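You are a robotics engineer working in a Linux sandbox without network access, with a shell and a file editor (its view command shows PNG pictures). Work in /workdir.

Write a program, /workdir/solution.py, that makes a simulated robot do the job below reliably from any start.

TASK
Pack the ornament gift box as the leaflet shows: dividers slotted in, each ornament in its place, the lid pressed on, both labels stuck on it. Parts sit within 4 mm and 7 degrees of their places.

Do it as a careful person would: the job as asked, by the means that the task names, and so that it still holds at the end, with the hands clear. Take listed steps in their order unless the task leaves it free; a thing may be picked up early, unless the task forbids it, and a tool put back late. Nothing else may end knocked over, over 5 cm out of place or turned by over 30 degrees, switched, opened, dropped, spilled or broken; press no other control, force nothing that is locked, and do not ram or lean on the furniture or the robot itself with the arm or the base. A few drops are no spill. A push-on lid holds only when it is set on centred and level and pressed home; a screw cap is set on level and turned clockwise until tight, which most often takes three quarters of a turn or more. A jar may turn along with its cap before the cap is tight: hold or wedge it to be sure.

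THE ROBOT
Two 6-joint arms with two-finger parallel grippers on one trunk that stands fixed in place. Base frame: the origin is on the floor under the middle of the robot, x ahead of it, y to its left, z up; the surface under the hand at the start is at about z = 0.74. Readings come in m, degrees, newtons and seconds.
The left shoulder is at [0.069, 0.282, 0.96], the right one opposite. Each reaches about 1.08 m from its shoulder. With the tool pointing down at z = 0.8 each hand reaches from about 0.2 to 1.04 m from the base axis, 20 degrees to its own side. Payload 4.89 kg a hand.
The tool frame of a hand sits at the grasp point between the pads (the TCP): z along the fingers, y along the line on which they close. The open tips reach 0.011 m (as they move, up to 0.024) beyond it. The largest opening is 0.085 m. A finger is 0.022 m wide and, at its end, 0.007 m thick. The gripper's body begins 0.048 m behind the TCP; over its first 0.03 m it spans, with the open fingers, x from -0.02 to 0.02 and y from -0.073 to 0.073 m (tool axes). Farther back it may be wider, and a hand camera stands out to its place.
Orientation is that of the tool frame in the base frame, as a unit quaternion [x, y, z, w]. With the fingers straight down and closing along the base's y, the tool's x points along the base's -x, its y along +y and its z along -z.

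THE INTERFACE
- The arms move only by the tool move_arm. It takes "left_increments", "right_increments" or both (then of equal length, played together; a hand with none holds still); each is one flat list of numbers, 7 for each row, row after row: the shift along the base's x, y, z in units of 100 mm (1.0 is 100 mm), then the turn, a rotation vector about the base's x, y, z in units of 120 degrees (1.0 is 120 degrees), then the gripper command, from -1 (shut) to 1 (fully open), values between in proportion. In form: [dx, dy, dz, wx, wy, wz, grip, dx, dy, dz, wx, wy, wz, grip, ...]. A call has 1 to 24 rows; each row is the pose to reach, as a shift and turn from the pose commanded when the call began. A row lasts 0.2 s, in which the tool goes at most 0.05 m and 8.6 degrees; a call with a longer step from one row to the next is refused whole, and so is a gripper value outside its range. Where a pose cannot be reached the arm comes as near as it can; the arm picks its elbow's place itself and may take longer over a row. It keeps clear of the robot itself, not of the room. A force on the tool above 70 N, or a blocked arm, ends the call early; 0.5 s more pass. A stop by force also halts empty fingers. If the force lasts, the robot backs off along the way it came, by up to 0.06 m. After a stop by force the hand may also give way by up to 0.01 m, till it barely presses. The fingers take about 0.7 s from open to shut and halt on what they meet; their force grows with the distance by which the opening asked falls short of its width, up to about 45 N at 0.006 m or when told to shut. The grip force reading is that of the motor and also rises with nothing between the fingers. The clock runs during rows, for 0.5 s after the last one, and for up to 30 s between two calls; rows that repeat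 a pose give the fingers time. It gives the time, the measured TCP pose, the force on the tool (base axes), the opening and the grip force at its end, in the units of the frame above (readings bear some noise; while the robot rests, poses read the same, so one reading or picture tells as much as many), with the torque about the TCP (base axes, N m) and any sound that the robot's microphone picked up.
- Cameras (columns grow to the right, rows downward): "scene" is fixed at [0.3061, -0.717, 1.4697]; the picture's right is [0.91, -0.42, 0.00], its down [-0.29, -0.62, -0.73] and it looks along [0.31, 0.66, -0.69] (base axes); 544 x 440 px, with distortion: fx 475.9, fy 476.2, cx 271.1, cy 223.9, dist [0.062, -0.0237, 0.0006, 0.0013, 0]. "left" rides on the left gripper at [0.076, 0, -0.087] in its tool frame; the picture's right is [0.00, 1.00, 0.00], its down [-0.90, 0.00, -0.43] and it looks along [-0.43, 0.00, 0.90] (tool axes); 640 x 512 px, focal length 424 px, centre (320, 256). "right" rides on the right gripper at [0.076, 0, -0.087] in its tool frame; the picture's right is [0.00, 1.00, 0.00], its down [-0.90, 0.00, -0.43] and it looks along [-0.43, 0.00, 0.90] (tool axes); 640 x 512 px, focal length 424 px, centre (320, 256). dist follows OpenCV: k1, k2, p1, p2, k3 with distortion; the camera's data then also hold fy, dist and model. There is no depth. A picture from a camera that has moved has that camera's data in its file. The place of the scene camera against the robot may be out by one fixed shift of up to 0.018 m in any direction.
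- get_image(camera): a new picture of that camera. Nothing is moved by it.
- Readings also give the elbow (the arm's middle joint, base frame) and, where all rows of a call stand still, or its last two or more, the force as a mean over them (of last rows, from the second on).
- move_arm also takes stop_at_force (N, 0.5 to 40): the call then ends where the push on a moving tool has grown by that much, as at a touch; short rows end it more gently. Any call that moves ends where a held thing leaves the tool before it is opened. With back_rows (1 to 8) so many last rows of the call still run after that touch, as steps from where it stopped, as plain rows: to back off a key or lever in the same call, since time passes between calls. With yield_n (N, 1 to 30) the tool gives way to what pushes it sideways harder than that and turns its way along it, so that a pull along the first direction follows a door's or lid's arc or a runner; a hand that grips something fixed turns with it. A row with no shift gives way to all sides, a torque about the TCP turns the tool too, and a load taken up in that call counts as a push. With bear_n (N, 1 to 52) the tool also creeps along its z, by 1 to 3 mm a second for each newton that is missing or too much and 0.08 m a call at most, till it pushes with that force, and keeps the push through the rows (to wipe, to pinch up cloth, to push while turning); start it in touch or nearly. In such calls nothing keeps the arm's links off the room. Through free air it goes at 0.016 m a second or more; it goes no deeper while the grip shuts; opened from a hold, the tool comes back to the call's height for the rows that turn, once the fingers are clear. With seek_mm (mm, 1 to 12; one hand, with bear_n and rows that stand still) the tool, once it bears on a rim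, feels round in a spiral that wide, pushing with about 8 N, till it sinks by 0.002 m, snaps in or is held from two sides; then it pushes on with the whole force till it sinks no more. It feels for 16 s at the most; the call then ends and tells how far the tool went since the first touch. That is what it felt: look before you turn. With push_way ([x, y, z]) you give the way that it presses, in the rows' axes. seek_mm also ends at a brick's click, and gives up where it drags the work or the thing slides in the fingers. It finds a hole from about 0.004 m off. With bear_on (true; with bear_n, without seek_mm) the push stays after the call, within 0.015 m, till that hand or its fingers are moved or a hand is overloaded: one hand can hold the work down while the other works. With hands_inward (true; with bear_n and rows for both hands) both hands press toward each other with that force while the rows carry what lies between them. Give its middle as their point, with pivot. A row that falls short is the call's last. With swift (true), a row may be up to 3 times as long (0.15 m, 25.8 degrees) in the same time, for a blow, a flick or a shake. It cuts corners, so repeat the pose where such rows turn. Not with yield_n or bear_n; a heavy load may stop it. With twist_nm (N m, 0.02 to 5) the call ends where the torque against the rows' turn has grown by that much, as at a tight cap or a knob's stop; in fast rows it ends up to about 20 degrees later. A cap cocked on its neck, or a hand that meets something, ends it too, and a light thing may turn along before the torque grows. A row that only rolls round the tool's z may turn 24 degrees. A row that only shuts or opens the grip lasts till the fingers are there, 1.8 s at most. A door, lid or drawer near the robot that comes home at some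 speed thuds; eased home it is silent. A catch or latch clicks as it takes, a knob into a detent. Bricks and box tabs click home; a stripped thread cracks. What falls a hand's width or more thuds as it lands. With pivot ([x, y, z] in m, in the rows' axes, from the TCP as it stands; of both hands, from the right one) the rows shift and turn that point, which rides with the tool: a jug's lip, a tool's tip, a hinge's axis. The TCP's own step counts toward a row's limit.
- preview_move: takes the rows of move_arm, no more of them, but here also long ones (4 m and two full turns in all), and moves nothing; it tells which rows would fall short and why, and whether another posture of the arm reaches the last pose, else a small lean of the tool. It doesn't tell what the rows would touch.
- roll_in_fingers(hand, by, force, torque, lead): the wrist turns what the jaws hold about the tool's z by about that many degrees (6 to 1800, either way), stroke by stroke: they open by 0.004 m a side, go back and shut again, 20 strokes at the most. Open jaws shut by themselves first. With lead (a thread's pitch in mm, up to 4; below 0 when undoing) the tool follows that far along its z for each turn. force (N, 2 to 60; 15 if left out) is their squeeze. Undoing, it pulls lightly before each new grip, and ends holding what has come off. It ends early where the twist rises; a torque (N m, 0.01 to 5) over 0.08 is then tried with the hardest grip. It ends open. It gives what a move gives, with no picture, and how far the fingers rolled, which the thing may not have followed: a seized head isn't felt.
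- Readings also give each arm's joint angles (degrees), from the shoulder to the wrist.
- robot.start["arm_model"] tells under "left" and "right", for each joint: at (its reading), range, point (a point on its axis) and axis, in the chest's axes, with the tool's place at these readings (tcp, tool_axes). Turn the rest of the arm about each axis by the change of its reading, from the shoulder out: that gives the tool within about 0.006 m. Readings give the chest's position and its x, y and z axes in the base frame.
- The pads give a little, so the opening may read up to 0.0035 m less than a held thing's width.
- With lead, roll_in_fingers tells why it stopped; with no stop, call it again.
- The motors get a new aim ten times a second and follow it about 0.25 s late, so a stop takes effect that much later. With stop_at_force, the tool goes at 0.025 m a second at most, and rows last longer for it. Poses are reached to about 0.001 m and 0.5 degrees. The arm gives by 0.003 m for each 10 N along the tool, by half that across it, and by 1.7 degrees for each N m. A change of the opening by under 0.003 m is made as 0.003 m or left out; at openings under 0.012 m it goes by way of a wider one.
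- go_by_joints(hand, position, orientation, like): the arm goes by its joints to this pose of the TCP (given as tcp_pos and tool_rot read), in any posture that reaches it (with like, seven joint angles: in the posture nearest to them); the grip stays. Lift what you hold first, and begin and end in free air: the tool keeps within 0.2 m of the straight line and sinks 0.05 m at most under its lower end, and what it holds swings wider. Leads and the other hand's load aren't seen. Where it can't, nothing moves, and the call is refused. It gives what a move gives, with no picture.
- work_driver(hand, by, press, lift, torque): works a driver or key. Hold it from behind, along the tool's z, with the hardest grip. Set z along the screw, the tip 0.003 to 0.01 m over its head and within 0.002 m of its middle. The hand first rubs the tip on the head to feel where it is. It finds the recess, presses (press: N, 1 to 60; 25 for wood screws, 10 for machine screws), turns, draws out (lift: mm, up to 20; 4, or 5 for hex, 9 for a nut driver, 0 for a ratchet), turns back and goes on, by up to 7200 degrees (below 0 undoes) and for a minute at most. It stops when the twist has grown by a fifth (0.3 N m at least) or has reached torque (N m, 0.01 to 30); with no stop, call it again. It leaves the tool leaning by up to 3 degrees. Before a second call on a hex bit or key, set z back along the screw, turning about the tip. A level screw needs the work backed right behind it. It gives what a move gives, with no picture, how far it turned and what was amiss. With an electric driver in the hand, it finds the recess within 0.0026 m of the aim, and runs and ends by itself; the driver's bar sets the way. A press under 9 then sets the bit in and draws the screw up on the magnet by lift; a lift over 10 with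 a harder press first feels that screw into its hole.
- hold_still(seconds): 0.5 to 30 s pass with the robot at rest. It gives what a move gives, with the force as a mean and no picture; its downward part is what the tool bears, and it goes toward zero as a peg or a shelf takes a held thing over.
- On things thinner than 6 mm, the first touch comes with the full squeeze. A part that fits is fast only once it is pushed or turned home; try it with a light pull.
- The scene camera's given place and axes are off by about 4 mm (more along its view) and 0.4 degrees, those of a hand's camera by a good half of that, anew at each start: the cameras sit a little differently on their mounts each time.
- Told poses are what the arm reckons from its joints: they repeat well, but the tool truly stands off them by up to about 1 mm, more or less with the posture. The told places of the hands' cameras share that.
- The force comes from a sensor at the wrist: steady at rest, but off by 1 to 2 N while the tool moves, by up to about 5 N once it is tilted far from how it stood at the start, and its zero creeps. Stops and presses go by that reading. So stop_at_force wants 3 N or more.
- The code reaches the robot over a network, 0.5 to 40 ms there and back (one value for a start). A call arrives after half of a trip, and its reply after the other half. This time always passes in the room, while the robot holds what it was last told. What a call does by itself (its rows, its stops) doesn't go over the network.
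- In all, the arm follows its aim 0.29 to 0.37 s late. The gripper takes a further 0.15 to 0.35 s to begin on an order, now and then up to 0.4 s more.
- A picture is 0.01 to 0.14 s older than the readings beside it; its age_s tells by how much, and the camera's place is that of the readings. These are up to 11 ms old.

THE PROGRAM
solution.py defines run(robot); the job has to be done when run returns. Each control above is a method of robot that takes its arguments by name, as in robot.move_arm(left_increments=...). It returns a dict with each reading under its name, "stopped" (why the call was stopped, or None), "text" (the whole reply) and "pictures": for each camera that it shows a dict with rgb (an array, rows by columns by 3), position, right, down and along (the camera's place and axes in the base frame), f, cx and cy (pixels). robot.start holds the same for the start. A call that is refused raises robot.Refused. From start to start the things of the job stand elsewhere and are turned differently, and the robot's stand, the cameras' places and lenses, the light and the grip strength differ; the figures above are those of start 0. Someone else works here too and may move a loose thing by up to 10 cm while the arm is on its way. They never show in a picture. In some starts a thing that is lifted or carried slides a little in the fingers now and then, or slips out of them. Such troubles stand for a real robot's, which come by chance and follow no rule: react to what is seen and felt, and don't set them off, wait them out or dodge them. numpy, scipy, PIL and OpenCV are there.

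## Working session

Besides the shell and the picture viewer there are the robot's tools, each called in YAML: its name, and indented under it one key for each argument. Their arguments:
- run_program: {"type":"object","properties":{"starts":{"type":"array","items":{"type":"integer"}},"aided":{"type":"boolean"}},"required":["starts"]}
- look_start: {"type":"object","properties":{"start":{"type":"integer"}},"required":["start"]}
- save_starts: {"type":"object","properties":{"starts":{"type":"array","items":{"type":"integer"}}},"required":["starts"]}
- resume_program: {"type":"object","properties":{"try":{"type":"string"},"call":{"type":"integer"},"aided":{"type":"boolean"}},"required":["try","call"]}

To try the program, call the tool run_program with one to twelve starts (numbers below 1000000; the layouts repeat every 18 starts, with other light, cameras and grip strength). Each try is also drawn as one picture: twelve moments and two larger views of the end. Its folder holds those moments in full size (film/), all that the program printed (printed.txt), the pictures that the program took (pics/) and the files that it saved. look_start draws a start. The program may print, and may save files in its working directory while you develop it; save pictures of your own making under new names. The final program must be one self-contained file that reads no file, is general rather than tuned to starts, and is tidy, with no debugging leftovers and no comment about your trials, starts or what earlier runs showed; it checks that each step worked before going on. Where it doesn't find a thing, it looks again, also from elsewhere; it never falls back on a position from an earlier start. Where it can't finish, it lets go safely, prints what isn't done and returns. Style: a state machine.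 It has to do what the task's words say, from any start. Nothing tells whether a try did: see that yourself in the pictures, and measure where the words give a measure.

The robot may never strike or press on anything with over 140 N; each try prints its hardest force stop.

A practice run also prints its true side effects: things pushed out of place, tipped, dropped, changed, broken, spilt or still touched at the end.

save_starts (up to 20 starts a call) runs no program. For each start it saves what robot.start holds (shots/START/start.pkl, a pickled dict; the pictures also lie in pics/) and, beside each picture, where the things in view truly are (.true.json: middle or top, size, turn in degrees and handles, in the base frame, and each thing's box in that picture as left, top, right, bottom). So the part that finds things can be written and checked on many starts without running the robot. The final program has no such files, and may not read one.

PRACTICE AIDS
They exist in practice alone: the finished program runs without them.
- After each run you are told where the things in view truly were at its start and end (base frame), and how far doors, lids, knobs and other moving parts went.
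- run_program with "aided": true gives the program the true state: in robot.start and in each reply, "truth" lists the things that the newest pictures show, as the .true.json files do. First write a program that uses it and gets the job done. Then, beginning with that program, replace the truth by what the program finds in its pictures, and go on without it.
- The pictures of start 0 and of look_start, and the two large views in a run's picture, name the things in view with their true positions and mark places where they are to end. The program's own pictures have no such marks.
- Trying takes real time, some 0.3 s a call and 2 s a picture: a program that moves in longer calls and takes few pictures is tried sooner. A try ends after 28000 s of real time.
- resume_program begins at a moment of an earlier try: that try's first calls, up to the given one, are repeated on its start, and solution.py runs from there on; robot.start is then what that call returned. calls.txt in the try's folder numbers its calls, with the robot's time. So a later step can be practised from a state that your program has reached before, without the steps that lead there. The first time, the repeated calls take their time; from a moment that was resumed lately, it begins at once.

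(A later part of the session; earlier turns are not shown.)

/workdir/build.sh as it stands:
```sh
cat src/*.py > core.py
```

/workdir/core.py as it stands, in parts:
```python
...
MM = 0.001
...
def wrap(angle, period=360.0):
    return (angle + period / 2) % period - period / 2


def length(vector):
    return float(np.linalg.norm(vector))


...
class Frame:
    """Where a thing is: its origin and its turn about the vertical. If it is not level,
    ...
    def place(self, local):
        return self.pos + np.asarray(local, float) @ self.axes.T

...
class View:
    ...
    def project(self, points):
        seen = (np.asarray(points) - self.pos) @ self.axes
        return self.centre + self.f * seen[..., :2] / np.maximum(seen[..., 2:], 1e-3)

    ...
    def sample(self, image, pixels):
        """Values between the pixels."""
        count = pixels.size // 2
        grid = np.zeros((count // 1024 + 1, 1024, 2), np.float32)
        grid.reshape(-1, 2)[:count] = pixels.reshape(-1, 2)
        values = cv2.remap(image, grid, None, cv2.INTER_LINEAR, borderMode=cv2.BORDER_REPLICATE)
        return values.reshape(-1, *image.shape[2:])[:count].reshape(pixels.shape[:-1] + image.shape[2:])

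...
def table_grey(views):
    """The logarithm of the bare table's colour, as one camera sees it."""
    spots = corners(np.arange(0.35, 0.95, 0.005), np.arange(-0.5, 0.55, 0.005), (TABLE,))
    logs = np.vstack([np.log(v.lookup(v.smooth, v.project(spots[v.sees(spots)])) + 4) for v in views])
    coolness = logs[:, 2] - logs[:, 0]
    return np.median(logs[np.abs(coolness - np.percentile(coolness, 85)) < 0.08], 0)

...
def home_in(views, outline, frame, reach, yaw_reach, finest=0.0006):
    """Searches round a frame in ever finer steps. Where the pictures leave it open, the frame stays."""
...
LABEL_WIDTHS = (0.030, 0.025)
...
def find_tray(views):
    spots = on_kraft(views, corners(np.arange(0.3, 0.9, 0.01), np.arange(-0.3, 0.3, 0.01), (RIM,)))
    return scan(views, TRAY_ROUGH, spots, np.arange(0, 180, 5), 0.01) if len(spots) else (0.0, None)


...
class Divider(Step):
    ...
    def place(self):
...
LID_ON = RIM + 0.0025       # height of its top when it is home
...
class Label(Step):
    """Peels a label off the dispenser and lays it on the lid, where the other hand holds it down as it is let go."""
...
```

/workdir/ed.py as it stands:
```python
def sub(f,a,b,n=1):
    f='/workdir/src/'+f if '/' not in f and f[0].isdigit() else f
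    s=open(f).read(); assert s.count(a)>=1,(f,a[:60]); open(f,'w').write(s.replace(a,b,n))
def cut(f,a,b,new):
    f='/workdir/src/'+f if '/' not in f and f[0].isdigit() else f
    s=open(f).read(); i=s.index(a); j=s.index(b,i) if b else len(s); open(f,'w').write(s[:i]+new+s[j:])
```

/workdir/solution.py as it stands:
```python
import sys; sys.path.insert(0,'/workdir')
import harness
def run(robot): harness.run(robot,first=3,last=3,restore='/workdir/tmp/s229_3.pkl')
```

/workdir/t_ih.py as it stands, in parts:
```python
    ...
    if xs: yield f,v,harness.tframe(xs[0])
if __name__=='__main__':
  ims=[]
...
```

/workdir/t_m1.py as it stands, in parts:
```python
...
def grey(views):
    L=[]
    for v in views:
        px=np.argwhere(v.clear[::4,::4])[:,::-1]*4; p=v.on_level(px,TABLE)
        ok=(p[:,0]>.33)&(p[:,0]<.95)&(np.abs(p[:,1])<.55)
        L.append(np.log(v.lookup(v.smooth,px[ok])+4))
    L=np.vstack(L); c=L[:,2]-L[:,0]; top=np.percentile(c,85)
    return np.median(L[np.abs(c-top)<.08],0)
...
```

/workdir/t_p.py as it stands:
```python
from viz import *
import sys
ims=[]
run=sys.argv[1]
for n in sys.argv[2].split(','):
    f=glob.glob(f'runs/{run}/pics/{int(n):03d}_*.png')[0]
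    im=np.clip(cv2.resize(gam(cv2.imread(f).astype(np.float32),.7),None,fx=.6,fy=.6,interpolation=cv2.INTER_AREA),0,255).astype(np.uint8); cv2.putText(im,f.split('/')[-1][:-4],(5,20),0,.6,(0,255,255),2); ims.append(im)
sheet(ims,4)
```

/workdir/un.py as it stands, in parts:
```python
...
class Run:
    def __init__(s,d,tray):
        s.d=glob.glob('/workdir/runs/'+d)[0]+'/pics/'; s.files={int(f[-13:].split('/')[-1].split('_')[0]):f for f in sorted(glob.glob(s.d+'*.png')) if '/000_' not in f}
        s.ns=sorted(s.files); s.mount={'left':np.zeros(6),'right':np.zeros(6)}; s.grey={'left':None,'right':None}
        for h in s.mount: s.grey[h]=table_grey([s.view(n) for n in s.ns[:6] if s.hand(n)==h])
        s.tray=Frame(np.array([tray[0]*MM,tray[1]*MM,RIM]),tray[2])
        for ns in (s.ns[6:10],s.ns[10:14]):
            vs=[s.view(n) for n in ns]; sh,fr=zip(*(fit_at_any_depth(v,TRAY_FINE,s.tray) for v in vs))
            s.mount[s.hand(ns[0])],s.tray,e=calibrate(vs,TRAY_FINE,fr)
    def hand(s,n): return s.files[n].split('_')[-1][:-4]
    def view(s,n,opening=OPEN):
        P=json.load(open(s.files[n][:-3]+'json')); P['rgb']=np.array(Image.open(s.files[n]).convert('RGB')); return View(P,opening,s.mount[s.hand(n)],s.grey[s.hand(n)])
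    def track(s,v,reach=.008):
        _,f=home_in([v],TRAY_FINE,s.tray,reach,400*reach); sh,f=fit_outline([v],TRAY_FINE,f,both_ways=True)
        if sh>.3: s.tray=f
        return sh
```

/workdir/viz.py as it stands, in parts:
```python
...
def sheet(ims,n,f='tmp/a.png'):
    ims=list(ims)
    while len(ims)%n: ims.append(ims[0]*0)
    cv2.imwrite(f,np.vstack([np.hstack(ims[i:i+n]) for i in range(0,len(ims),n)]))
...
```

```bash
cd /workdir && cat src/60_lid.py; grep -n "LABEL" src/2*.py
```

```text
# ------------------------------------------------------------------ the lid and its labels

LID_ON = RIM + 0.0025       # height of its top when it is home
BOW_MIDDLE = 0.008          # over the lid's top


def spot_bows(view):
    """The red patches that are too large for a ball, the largest first: each one's radius, and its place
    if it is on a lid that lies on the table."""
    level = LID_TOP + BOW_MIDDLE
    gaps = disc(0.014 * view.scale(view.on_level(view.centre, level)))
    mask = cv2.morphologyEx((view.colours["red"] & view.clear).astype(np.uint8), cv2.MORPH_CLOSE, gaps)
    radii = cv2.distanceTransform(np.pad(mask, 1), cv2.DIST_L2, 5)[1:-1, 1:-1]
    peaks = np.argwhere((radii > 8) & (radii == cv2.dilate(radii, disc(25))))
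    patches = [(radii[tuple(peak)] / view.scale(point), point)
               for peak, point in zip(peaks, view.on_level(peaks[:, ::-1], level))]
    return sorted((patch for patch in patches if 0.0163 < patch[0] < 0.03), key=lambda patch: -patch[0])


def fit_bow(view, point):
    return fit_ornament([view], "bow", Frame(point, 0.0), z_play=0.01)


def find_sloping_lid(views, point):
    """The lid at any height and slope, its bow being in line with a point in the first view:
    the share of its outline that agrees, and its frame."""
    spots = np.array([views[0].on_level(views[0].project(point), z) for z in np.arange(LID_TOP, RIM + 0.07, 0.002)])
    start = max((fit_ornament(views, "bow", Frame(spot, 0.0), z_play=10) for spot in spots[::4]), key=lambda f: f[0])
    ridges = [cv2.morphologyEx(view.smooth @ BLUISH, cv2.MORPH_TOPHAT, disc(7)) for view in views]
    ridges = [np.clip(ridge / (20 + np.abs(view.smooth @ BLUISH)), 0, 0.2) * view.clear
              for view, ridge in zip(views, ridges)]
    bow, angles = start[1].pos, corners(span(90, 3), span(28, 4), span(28, 4))
    for reach in (0.005, 0.0025, 0.0015):
        axes = Rotation.from_euler("ZYX", angles, degrees=True).as_matrix()
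        points = bow + (LID.points[::3] - BOW_MIDDLE * UP) @ axes.transpose(0, 2, 1)
        score = sum(view.lookup(cv2.dilate(ridge, disc(2 * reach * view.scale(bow))), view.project(points)).mean(1)
                    for view, ridge in zip(views, ridges))
        best = np.argsort(-score)[:40]
        angles = (angles[best, None] + 200 * reach * corners(*[span(2, 1)] * 3)).reshape(-1, 3)
    return max((fit_outline(views, LID, frame_from(bow - BOW_MIDDLE * way[:, 2], way), free=6)
                for way in axes[best[::5]]), key=lambda fit: fit[0])


class Lid(Step):
    """Takes the lid by its bow and presses it onto the tray."""

    def __init__(self, bench):
        super().__init__(bench, "the lid")
        self.snapped = False
        self.attempts = self.pushes = 0

    def measure(self):
        """Looks closely at each red thing that may be the bow until the lid shows under one."""
        bench = self.bench
        patches = sorted((patch for view in bench.views for patch in spot_bows(view)
                          if bench.is_on_table(patch[1], view)), key=lambda patch: -patch[0])
        places = ([bench.lid.pos] if bench.lid else []) + [place for _, place in patches]
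        for _ in range(5):
            if not places:
                break
            looked_at = places[0]
            view = bench.look_at(looked_at, 0.3, slant=10)
            seen = [place for _, place in spot_bows(view) if bench.is_on_table(place, view)]
            places = [place for place in seen + places if length(flat(place - looked_at)) > 0.05]
            for place in [place for place in seen if length(flat(place - looked_at)) <= 0.05][:1]:
                share, frame = fit_lid(view, fit_bow(view, place)[1].pos, LID_TOP)
                if share < 0.6:
                    views = [view] + bench.look_round(place)
                    share, frame = max((share, frame), find_sloping_lid(views, place), key=lambda fit: fit[0])
                if share > 0.35:
                    bench.lid = frame
                    bench.things = [t for t in bench.things if length(flat(t.frame.pos - frame.pos)) > 0.05]
                    return True
        bench.lid = None
        return False

    def find(self):
        return State.PICK if self.measure() else State.SEARCH

    def goal(self, turned, height=0.0):
        return Frame(at_height(self.bench.tray.pos, LID_ON + height), self.bench.tray.yaw + turned)

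    def plan(self):
        bench = self.bench
        clutter = bench.clutter(but=bench.lid)
        for lean in [np.zeros(3)] + [size * heading(way) for size in (10, 20, 30) for way in (0, 180, 90, 270)]:
            for arm in bench.nearer_first(bench.lid.pos):
                room, moves = bench.room(arm), []
                for twist, turned in itertools.product((90, 270, 0, 180), (0, 180)):
                    hold = Hold(tips_at((0, 0, 0.0025 + 0.0003 * length(lean)), twist, lean, 0.036))
                    pick, put = hold.pose(arm, bench.lid), hold.pose(arm, self.goal(turned))
                    if (self.grasp_gap(arm, pick, 0.06, 0.036, np.vstack([room, clutter])) >= 0
                            and bench.is_free(arm, [put, put.raised(0.07)], 0.036, room)):
                        turns = abs(pick.yaw - put.yaw) + 0.5 * abs(put.yaw - arm.outward(put.pos))
                        cost = turns + 200 * (twist % 180 == 0)
                        moves.append((cost, len(moves), Move(arm, pick, 0.06, hold, turn=turned), put))
                for _, _, move, put in sorted(moves):
                    if self.can_go(arm, move.pick.backed(0.05), put.raised(0.07)):
                        return move
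        raise Trouble("no arm can take it")

    def pick(self):
        bench = self.bench
        self.move = move = self.plan()
        view = self.hover()
        share, bow = fit_bow(view, bench.lid.place(BOW_MIDDLE * UP))
        if share < 0.5 or length(bow.pos - bench.lid.place(BOW_MIDDLE * UP)) > 0.004:
            return State.FIND
        if not bench.lid.pitch:
            share, frame = fit_outline([view], LID, home_in([view], LID, bench.lid, 0.003, 1.5)[1])
            move.pick = move.hold.pose(move.arm, frame if share > 0.25 else bench.lid)
        self.come_down()
        self.take(0.031, (0.032, 0.046), corners(span(0.1, 0.05), span(0.07, 0.035), (-0.015,)), 0.022)
        offset = self.goal(0.0).local(bench.lid.pos)
        if length(flat(offset)) < 0.005 and offset[2] < 0.02:
            return self.press_home()
        self.lift()
        bench.lid = None
        return State.PLACE

    def see_in_hand(self, view):
        """Measures how it sits in the fingers, where it may have slid or turned."""
        tool = self.move.arm.actual
        frame = self.move.hold.frame(tool)
        share, bow = fit_bow(view, frame.pos + BOW_MIDDLE * UP)
        if share > 0.8:
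            frame = Frame(at_height(bow.pos, frame.pos[2]), frame.yaw)
        spots = frame.pos + corners(span(0.005, 0.0006), (0.0,), span(0.005, 0.0008)) @ spin(tool.yaw).T
        score, lined = search_outline([view], LID, spots, frame.yaw + span(12, 0.25), 0.0006)
        if score > 0.2:
            frame = Frame(at_height(lined.pos, frame.pos[2]), lined.yaw)
        self.move.hold = Hold.of(frame, tool)

    def hook_corner(self, level):
        """Dips one corner over the tray's, draws it up against the walls and levels off."""
        arm, tray = self.move.arm, self.bench.tray
        corner = (-1) ** self.attempts * np.array([1.0, 1.0, 0.0])
        outward, dip = spin(tray.yaw) @ corner, spin(tray.yaw) @ (corner * (0.9, 1.2, 0.0))
        tipped = replace(level, lean=np.subtract(level.lean, 1.5 * dip)).raised(0.006)
        arm.go(tipped.shifted(0.004 * outward + 0.008 * UP), step=0.003)
        if arm.touch(tipped.shifted(0.004 * outward), 4):
            raise Trouble("it caught on the tray's rim")
        arm.go(tipped.shifted(-0.0015 * outward), step=0.0005)
        if arm.touch(level.shifted(-0.0015 * outward), 5):
            raise Trouble("it caught on the tray's rim")

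    def place(self):
        move, arm = self.move, self.move.arm

        def pose(height):
            return move.hold.pose(arm, self.goal(move.turn, height))

        self.see_in_hand(self.show_tray(pose(0.07)))
        arm.go(pose(0.036), step=0.015, rest=2)
        view = arm.look()
        self.bench.track_tray(view)
        self.see_in_hand(view)
        self.attempts += 1
        if self.attempts > 1:
            self.hook_corner(pose(0.026))
        else:
            arm.go(pose(0.036), step=0.003)
        if arm.touch(arm.pose.at_height(pose(0.004).pos[2]), 4) and arm.pose.pos[2] > pose(0.012).pos[2]:
            raise Trouble("it caught on the tray's rim")
        return self.press_home()

    def press_home(self):
        """Presses it down until it snaps. If it stays silent under two firm pushes, it is left like that."""
        arm = self.move.arm
        weight, seated = arm.force[2], self.move.hold.pose(arm, self.goal(0.0)).pos[2]
        for _ in range(30):
            self.snapped = self.snapped or "snap" in str(arm.reading.get("heard"))
            if self.snapped or arm.force[2] - weight > 52:
                break
            arm.follow(arm.pose.raised(-0.0015), step=0.002)
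        self.pushes += 1
        arm.follow(arm.pose.at_height(max(arm.actual.pos[2], seated)), step=0.003)
        arm.grip(0.06)
        arm.go(arm.pose.backed(0.05), step=0.015, rest=0)
        return State.CHECK

    def check(self):
        bench = self.bench
        bench.lid = bench.lid or self.goal(0.0)
        if not self.snapped and self.pushes < 2:
            return State.FIND
        view = bench.look_at(bench.tray.pos, 0.3, slant=10)
        if not bench.track_tray(view):
            bench.refind_tray(bench.arm)
            return State.CHECK
        share, bow = fit_bow(view, self.goal(0.0, BOW_MIDDLE).pos)
        if share < 0.4 or length(flat(bow.pos - bench.tray.pos)) > 0.008:
            self.snapped = False
            return State.FIND
        bench.lid, self.flaw = self.goal(0.0), None if self.snapped else "it did not snap home"
        return State.DONE


class Label(Step):
    """Peels a label off the dispenser and lays it on the lid, where the other hand holds it down as it is let go."""
    vital = False
    PLACES = ((-0.0683, -0.0522), (0.068, -0.0523))     # on the lid
    FLAP = 0.0333           # from a label's free end to where it bends in front of the fingers
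    STUB = 0.005            # from there to the finger tips
    DEPTH = 0.0115          # how deep its other end then sits between them
    LET_GO = 0.014          # the opening that frees it
    PRESSES = (0.033, 0.016, 0.0)       # openings at which the finger tips together cover its length

    def __init__(self, bench, name, index):
        super().__init__(bench, name)
        self.index = index
        self.outline = Outline([Edge(a, b, REDDER) for a, b, _ in sides(0.025, LABEL_WIDTHS[index] / 2, 0.0)], 0.003)
        self.end = Outline(LABEL_ENDS[index], 0.002)
        self.on_dispenser = Outline(LABEL_ENDS[index] + DISPENSER_EDGES, 0.003)
        self.carried = self.pressed = False

    def is_on_dispenser(self, view):
        return self.end.shows([view], self.bench.dispenser, 0.001) > 0.3

    def keep_facing(self, frame):
        """The dispenser's new frame, the same way round as before."""
        return Frame(frame.pos, frame.yaw + 180 * (abs(wrap(frame.yaw - self.bench.dispenser.yaw)) > 90))

    def find(self):
        bench = self.bench
        view = bench.look_at(bench.dispenser.pos, 0.24, slant=10)
        score, frame = find_dispenser([view])
        if score < 0.35:
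            return State.SEARCH
        bench.dispenser = self.keep_facing(fit_outline([view], DISPENSER, frame)[1])
        if not self.is_on_dispenser(view):
            raise Trouble("it is neither on the dispenser nor in its place")
        return State.PICK

    def search(self):
        super().search()
        score, frame = find_dispenser(self.bench.views)
        if score > 0.12:
            self.bench.dispenser = self.keep_facing(frame)
        return State.FIND

    def goal(self, index, turned):
        lid = Frame(at_height(self.bench.tray.pos, LID_ON), self.bench.tray.yaw + turned)
        return Frame(lid.place((*self.PLACES[index], 0.0)), lid.yaw)

    def laying(self, arm, goal, tool):
        """Poses from over the lid down to it, the tool turned and leaning as given. The label's free end comes
        straight down on its place and stays there while the fingers go round it, until that end lies flat."""
        lean, poses = length(tool.lean), []
        for angle in np.linspace(90 - lean, 0.4 * lean - 3, 5):
            fold = goal.place(np.array([0.025, 0, 0]) + turn([0, angle, 0]) @ (-self.FLAP, 0, 0))
            poses.append(arm.unwound(tips_at(fold, goal.yaw + tool.yaw, lean * heading(goal.yaw)).backed(self.STUB)))
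        return [poses[0].raised(0.025)] + poses

    def holding(self, arm, goal, laid, slack=0.0):
        """The pose in which the other hand has a finger tip's edge on the free end, clear of this hand
        but for a slack in the margin between them."""
        bench, other = self.bench, arm.partner
        body = np.vstack([arm.spheres(pose, opening) for pose, opening in (
            (laid, 0.0), (laid, self.LET_GO), (laid.backed(0.03), self.LET_GO))])
        blocks = np.vstack([bench.room(other, laid), block(bench.lid, (0, 0, 0), (0, 0, 0), 0.026)])
        choices = []
        for lean, way, twist in itertools.product(range(0, 41, 10), goal.yaw + 180 + span(90, 15), range(0, 360, 90)):
            to_middle = turn(-lean * heading(way + 90)) @ heading(way) * (0.0065 if twist % 180 else 0.011)
            pose = other.unwound(tips_at(goal.place((0.0185, 0, 0)) + to_middle, way + twist, lean * heading(way)))
            spheres = [other.spheres(p, 0.0) for p in (pose, pose.raised(0.01), pose.raised(0.01).backed(0.04))]
            if all(s is not None for s in spheres):
                spheres = np.vstack(spheres)
                between = np.linalg.norm(spheres[:, None, :3] - body[:, :3], axis=-1) - spheres[:, 3:] - body[:, 3]
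                choices.append((-min(between.min(), clearance(blocks, spheres)), len(choices), pose))
        blocks = np.vstack([blocks, bench.clutter()])
        for overlap, _, pose in sorted(choices)[:12]:
            if overlap < slack and bench.route(other, pose.raised(0.01).backed(0.04), blocks, other.park):
                return pose
        return None

    def pressing(self, arm, goal, side):
        """Poses just over the label for each opening with which it is pressed on."""
        return [arm.unwound(tips_at(goal.pos + 0.008 * UP, goal.yaw + side, opening=opening))
                for opening in self.PRESSES]

    def pinch(self, arm, index, side, lean):
        """The pose in which the fingers close on a label's end."""
        dispenser = self.bench.dispenser
        return arm.unwound(tips_at(dispenser.place((-0.0328, LABEL_ROWS[index], 0.0005)), dispenser.yaw + side,
                                   lean * heading(dispenser.yaw)))

    def find_move(self, index, turned):
        """A way in which a label can be taken and laid, starting with both arms parked; None if there is none."""
        bench, goal = self.bench, self.goal(index, turned)
        for slope, arm, side in itertools.product((30, 45), bench.nearer_first(bench.dispenser.pos), (90, -90)):
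            tool = Pose(np.zeros(3), side, (slope, 0, 0))
            poses, room = self.laying(arm, goal, tool), bench.room(arm)
            if not (bench.is_free(arm, poses + [poses[-1].backed(0.03)] + self.pressing(arm, goal, side), 0.033, room)
                    and self.holding(arm, goal, poses[-1])):
                continue
            for lean in (45, 38, 30):
                pick, opening = self.pinch(arm, index, side, lean), 0.046 * np.cos(np.radians(lean))
                way = bench.route(arm, pick.backed(0.03), room)
                if (way and bench.is_free(arm, [pick, pick.backed(0.03), pick.raised(0.05)], opening,
                                          np.vstack([room, bench.clutter()[2:]]))
                        and self.can_go(arm, pick.backed(0.03), poses[0]) and arm.reaches(*way, pick)):
                    return Move(arm, pick, opening, Hold(tool), turn=turned)
        return None

    def plan(self):
        """The first label settles which way round both go on: so that the arms can do both."""
        bench = self.bench
        for arm in (bench.arm.partner, bench.arm):
            bench.make_way(arm)
        options = [[self.find_move(index, turned) for index in range(self.index, 2)]
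                   for turned in ((0, 180) if bench.label_turn is None else (bench.label_turn,))]
        move = max(options, key=lambda moves: sum(
            100 + length(move.pick.lean) - length(move.hold.tool.lean) for move in moves if move))[0]
        if move is None:
            raise Trouble("no arm can take it")
        return move

    def pick(self):
        bench = self.bench
        self.move = move = self.plan()
        arm = move.arm
        bench.measure_tray(arm)
        bench.travel(arm, move.pick.backed(0.03), opening=move.opening, rest=2)
        view = arm.look()
        score, frame = home_in([view], self.on_dispenser, bench.dispenser, 0.004, 0.0)
        if score < 0.3:
            return State.FIND
        bench.dispenser = fit_outline([view], self.on_dispenser, frame, free=2)[1]
        move.pick = self.pinch(arm, self.index, move.hold.tool.yaw, length(move.pick.lean))
        arm.go(move.pick.backed(0.025), rest=0)
        if arm.touch(move.pick, 5):
            raise Trouble("the fingers met something on the way to it")
        arm.grip(0.0)
        arm.go(move.pick.raised(0.05), step=0.005)
        if self.is_on_dispenser(arm.look()):
            raise Trouble("it did not come off the dispenser")
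        self.carried, bench.label_turn = True, move.turn
        return State.PLACE

    def offset(self, view):
        """How far the hand has to be set along the label, for how deep it sits in the fingers.
        Its edge shows as a bright line between them."""
        tool, depths = self.move.arm.pose, np.arange(0.0, 0.026, 0.0002)
        points = tool.pos + corners((0.011,), span(0.003, 0.0002), tip_reach(0.0) - depths) @ tool.axes.T
        light = np.log(view.sample(view.rgb.mean(-1), view.project(points)).reshape(-1, len(depths)) + 10)
        ridge = light[4:-4] - np.maximum(light[:-8], light[8:])
        line = ridge[ridge[:, 30:50].mean(1).argmax(), 30:]
        bright = line[:20].mean()
        if bright < 0.3:
            return 0.0
        return 0.73 * (np.clip(depths[30 + np.cumsum(line - bright / 2).argmax()], 0.008, 0.02) - self.DEPTH)

    def place(self):
        bench, move, arm = self.bench, self.move, self.move.arm
        other = arm.partner
        bench.travel(arm, self.laying(arm, self.goal(self.index, move.turn), move.hold.tool)[0], rest=2)
        view, measured = arm.look(), bench.tray
        offset = self.offset(view)
        if bench.track_tray(view) and length(bench.tray.pos - measured.pos) < 0.0045:
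            bench.tray = measured
        else:
            bench.refind_tray(arm)
        goal = self.goal(self.index, move.turn)
        poses = self.laying(arm, Frame(goal.place((offset, 0, 0)), goal.yaw), move.hold.tool)
        holding = self.holding(arm, goal, poses[-1], 0.005)
        if holding is None:
            raise Trouble("the other hand cannot hold it down")
        bench.travel(arm, poses[0], rest=0)
        arm.go(poses[1].raised(0.006), step=0.01, rest=0)
        arm.go(*poses[1:], step=0.003, rest=2)
        bench.travel(other, holding.raised(0.01).backed(0.04), arm.pose, opening=0.0)
        other.go(holding.raised(0.01), step=0.008, rest=3)
        self.press(other)
        self.carried = False
        arm.grip(self.LET_GO)
        arm.go(arm.pose.backed(0.03), step=0.003)
        other.follow(holding.raised(0.01), step=0.003, rest=0)
        other.go(other.pose.backed(0.04), step=0.01, rest=0)
        return State.PRESS_ON

    def press_on(self):
        move, arm = self.move, self.move.arm
        poses = self.pressing(arm, self.goal(self.index, move.turn), move.hold.tool.yaw)
        self.bench.travel(arm, poses[0].raised(0.02), opening=self.PRESSES[0])
        for pose, opening in zip(poses, self.PRESSES):
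            arm.go(pose, opening=opening, rest=4)
            self.press(arm)
            arm.follow(pose, step=0.003, rest=0)
        self.pressed = True
        arm.go(arm.pose.at_height(CRUISE))
        return State.CHECK

    def check(self):
        bench = self.bench
        if bench.label_turn is None or self.move is None:
            return State.FIND
        goal = self.goal(self.index, bench.label_turn)
        for slant in (0, 25, 45):
            view = bench.look_at((goal.pos + at_height(bench.tray.pos, LID_ON)) / 2, 0.25, slant=slant)
            bench.track_tray(view)
            goal = self.goal(self.index, bench.label_turn)
            share, frame = home_in([view], self.outline, goal, 0.015, 12.0)
            if share > 0.55:
                self.judge(length(frame.pos - goal.pos) / MM, wrap(frame.yaw - goal.yaw))
                return State.DONE if self.pressed else State.PRESS_ON
        return State.FIND

    def recover(self):
        for arm in (self.bench.arm, self.bench.arm.partner):
            if arm.pose.pos[2] < CRUISE - 0.03:
                arm.retreat(arm.pose.raised(0.03), step=0.006)
        return State.PLACE if self.carried else State.CHECK

    def let_go(self):
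        if self.carried:
            self.put_down(self.move.arm)
src/26_fixtures.py:10:LABEL_ROWS = (0.032, -0.032)                # on the dispenser: the price label and the caution label
src/26_fixtures.py:11:LABEL_WIDTHS = (0.030, 0.025)
src/26_fixtures.py:45:LABEL_ENDS = [[Edge(a, b, REDDER) for a, b, out in sides(0.0112, width / 2, 0.0, (-0.0384, y)) if out[0] < 1]
src/26_fixtures.py:46:              for y, width in zip(LABEL_ROWS, LABEL_WIDTHS)]
src/26_fixtures.py:103:    ends = Outline(LABEL_ENDS[0] + LABEL_ENDS[1], 0.003)
```

```bash
cd /workdir && cat > labcheck.py <<'EOF'
# labcheck.py RUN endfile : labels in the last pictures against the TRUE end pose of the tray
from un import *
from multiprocessing import Pool
def one(line):
    name,T=line.split()[:2]; x,y,a=map(float,T[1:].split(','))
    d=f'{sys.argv[1]}_start{name}'
    R0=Run.__new__(Run); R0.d=glob.glob('/workdir/runs/'+d)[0]+'/pics/'; R0.files={int(f.split('/')[-1].split('_')[0]):f for f in sorted(glob.glob(R0.d+'*.png')) if '/000_' not in f}
    R0.ns=sorted(R0.files); R0.mount={'left':np.zeros(6),'right':np.zeros(6)}; R0.grey={'left':None,'right':None}
    for h in R0.mount: R0.grey[h]=table_grey([R0.view(n) for n in R0.ns[:6] if R0.hand(n)==h])
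    t=find_tray([R0.view(n) for n in R0.ns[:6]])[1]
    R=Run(d,(t.pos[0]*1000,t.pos[1]*1000,t.yaw)); v=R.view(R.ns[-1]); best=None
    for turned in(0,180):
        lid=Frame(np.array([x*MM,y*MM,LID_ON]),a+turned); res=[]
        for i in(0,1):
            L=Label(None,'',i); g=Frame(lid.place((*L.PLACES[i],0)),lid.yaw); s,f=home_in([v],L.outline,g,.015,12.)
            res.append((s,length(f.pos-g.pos)*1000,wrap(f.yaw-g.yaw)))
        if best is None or sum(r[0] for r in res)>sum(r[0] for r in best[0]): best=(res,lid)
    res,lid=best; k=1.9
    G=np.dstack([*np.meshgrid(np.arange(-125,125,1/k),np.arange(95,-95,-1/k)),np.zeros((len(np.arange(95,-95,-1/k)),len(np.arange(-125,125,1/k))))])*MM
    im=np.clip(gam(v.sample(v.rgb,v.project(lid.place(G)))[...,::-1],.8),0,255).astype(np.uint8).copy()
    for i in(0,1):
        cx,cy=np.array(Label.PLACES[i])*1000; hx,hy=25+4,LABEL_WIDTHS[i]*500+4
        cv2.rectangle(im,(round((cx-hx+125)*k),round((95-cy-hy)*k)),(round((cx+hx+125)*k),round((95-cy+hy)*k)),(0,255,0),1)
    cv2.putText(im,name,(5,20),0,.6,(0,255,255),2)
    return name,res,im
if __name__=='__main__':
    out=Pool(4).map(one,[l for l in open(sys.argv[2]) if l.strip()])
    for n,res,_ in out: print(n,' | '.join('share %.2f  %.1f mm %.1f deg'%r for r in res))
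    sheet([o[2] for o in out],3)
EOF
sh build.sh; python3 labcheck.py 120 end120.txt
```

```text
222 share 0.82  3.7 mm 0.0 deg | share 0.84  1.9 mm 0.0 deg
223 share 0.82  1.0 mm 1.2 deg | share 0.80  3.0 mm 0.0 deg
224 share 0.81  1.7 mm -1.7 deg | share 0.71  1.2 mm -1.7 deg
225 share 0.82  1.4 mm 0.0 deg | share 0.65  0.8 mm 0.0 deg
226 share 0.83  3.4 mm 0.0 deg | share 0.74  3.0 mm -1.3 deg
227 share 0.83  0.8 mm 0.0 deg | share 0.82  0.6 mm 0.0 deg
228 share 0.79  4.4 mm 0.0 deg | share 0.78  3.3 mm 1.3 deg
230 share 0.43  1.9 mm -1.7 deg | share 0.82  4.2 mm 0.0 deg
231 share 0.75  3.3 mm 0.0 deg | share 0.77  3.4 mm 0.0 deg
232 share 0.82  1.9 mm 0.0 deg | share 0.79  2.2 mm 0.0 deg
233 share 0.85  2.0 mm 0.0 deg | share 0.84  1.4 mm 0.0 deg
```

View /workdir/tmp/a.png

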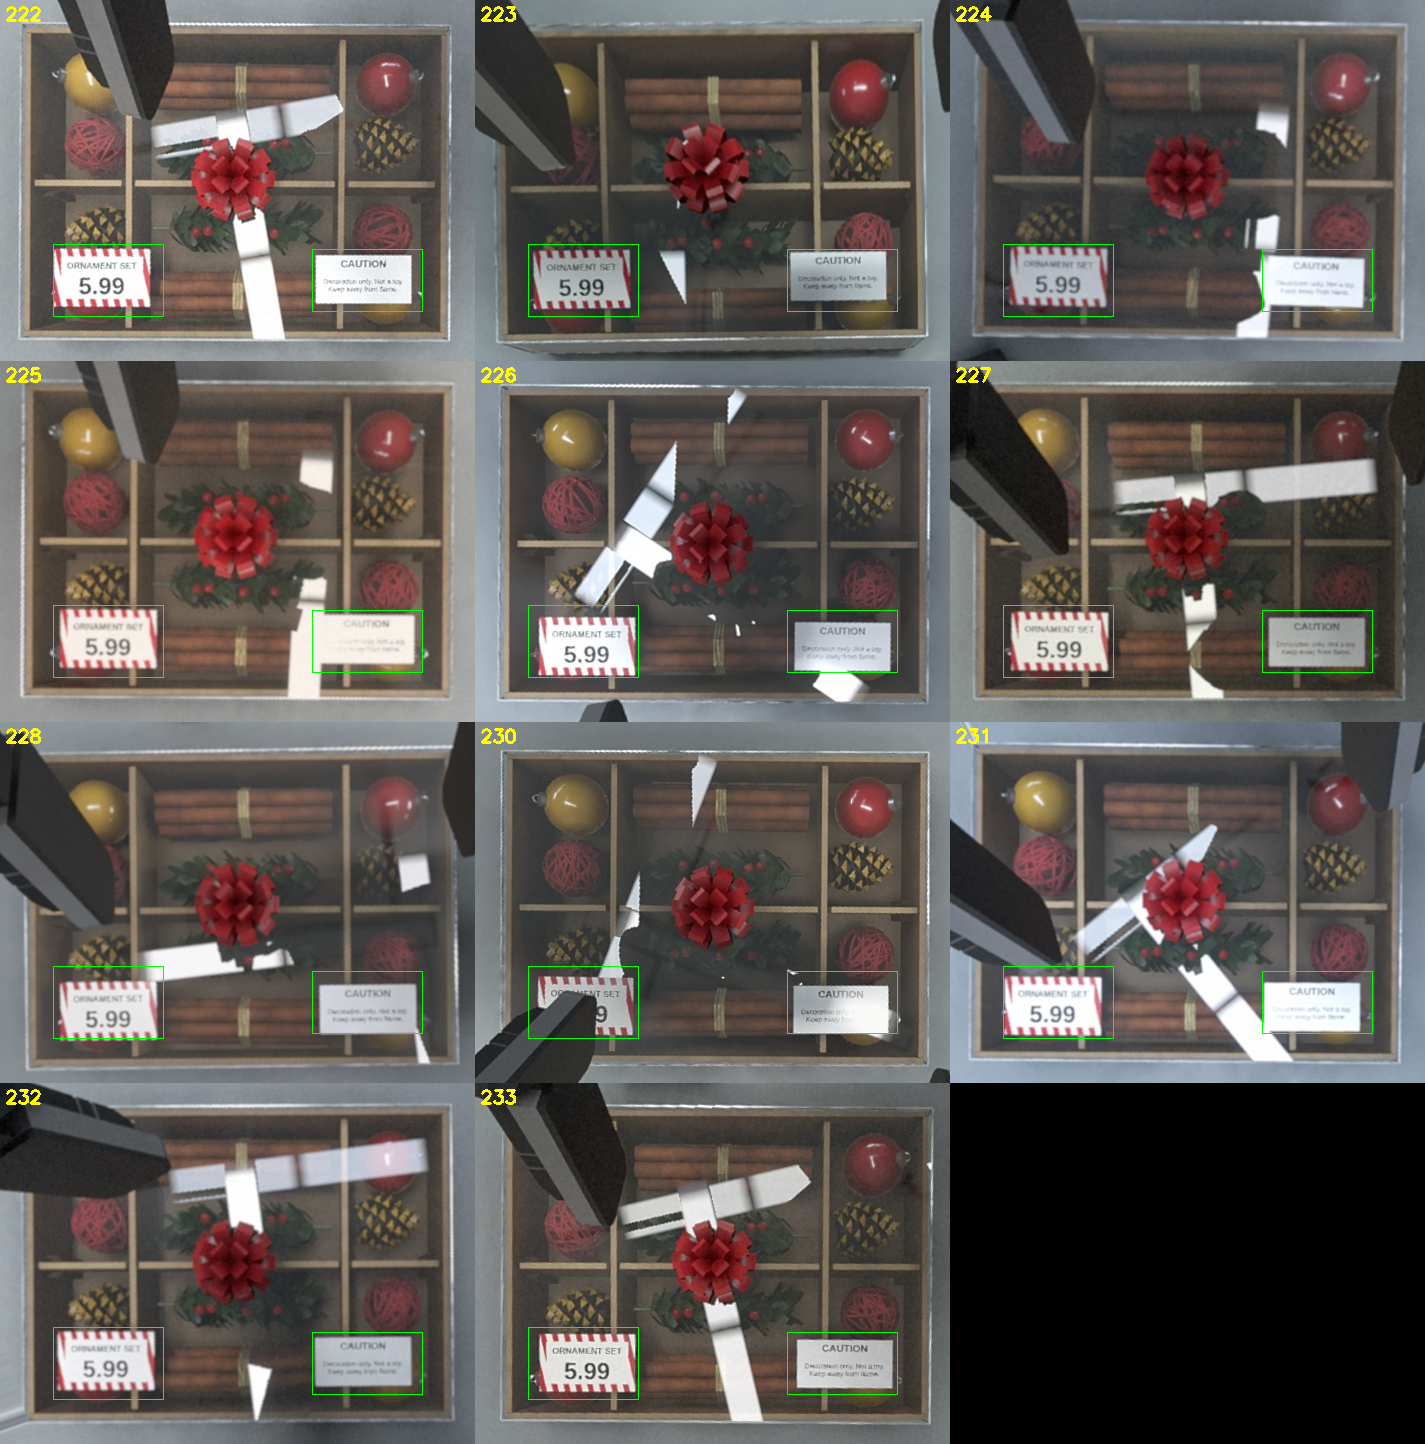

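```bash
cd /workdir && python3 - <<'EOF'
from ed import *
sub('labcheck.py',"best=None\n","best=None\n    R.tray=Frame(np.array([x*MM,y*MM,RIM]),a); R.track(v); (x,y),a=R.tray.pos[:2]*1000,R.tray.yaw\n")
EOF
python3 labcheck.py 120 end120.txt; grep -h "LAB" runs/11[5-9]_*/log.txt | sed 's/.*seen/seen/;s/trayerr.*//' | tr '\n' ';'
```

```text
222 share 0.83  2.0 mm 0.0 deg | share 0.83  1.1 mm 0.0 deg
223 share 0.82  1.0 mm 1.2 deg | share 0.80  3.0 mm 0.0 deg
224 share 0.81  0.0 mm -1.2 deg | share 0.70  1.2 mm -0.5 deg
225 share 0.82  1.0 mm 0.0 deg | share 0.65  0.8 mm 0.0 deg
226 share 0.83  2.6 mm 1.2 deg | share 0.75  1.4 mm 0.0 deg
227 share 0.83  0.8 mm 0.0 deg | share 0.81  1.2 mm 0.0 deg
228 share 0.80  1.9 mm 0.0 deg | share 0.78  1.7 mm 0.0 deg
230 share 0.43  1.2 mm -1.2 deg | share 0.83  0.3 mm 0.0 deg
231 share 0.74  2.6 mm 0.0 deg | share 0.78  2.4 mm 0.0 deg
232 share 0.82  1.9 mm 0.0 deg | share 0.79  1.7 mm 0.0 deg
233 share 0.85  0.2 mm 0.0 deg | share 0.84  0.0 mm 0.0 deg
```

```bash
cd /workdir && sh build.sh && cp core.py solution.py && cp -r src tmp/src_124
```

```text
(no output)
```

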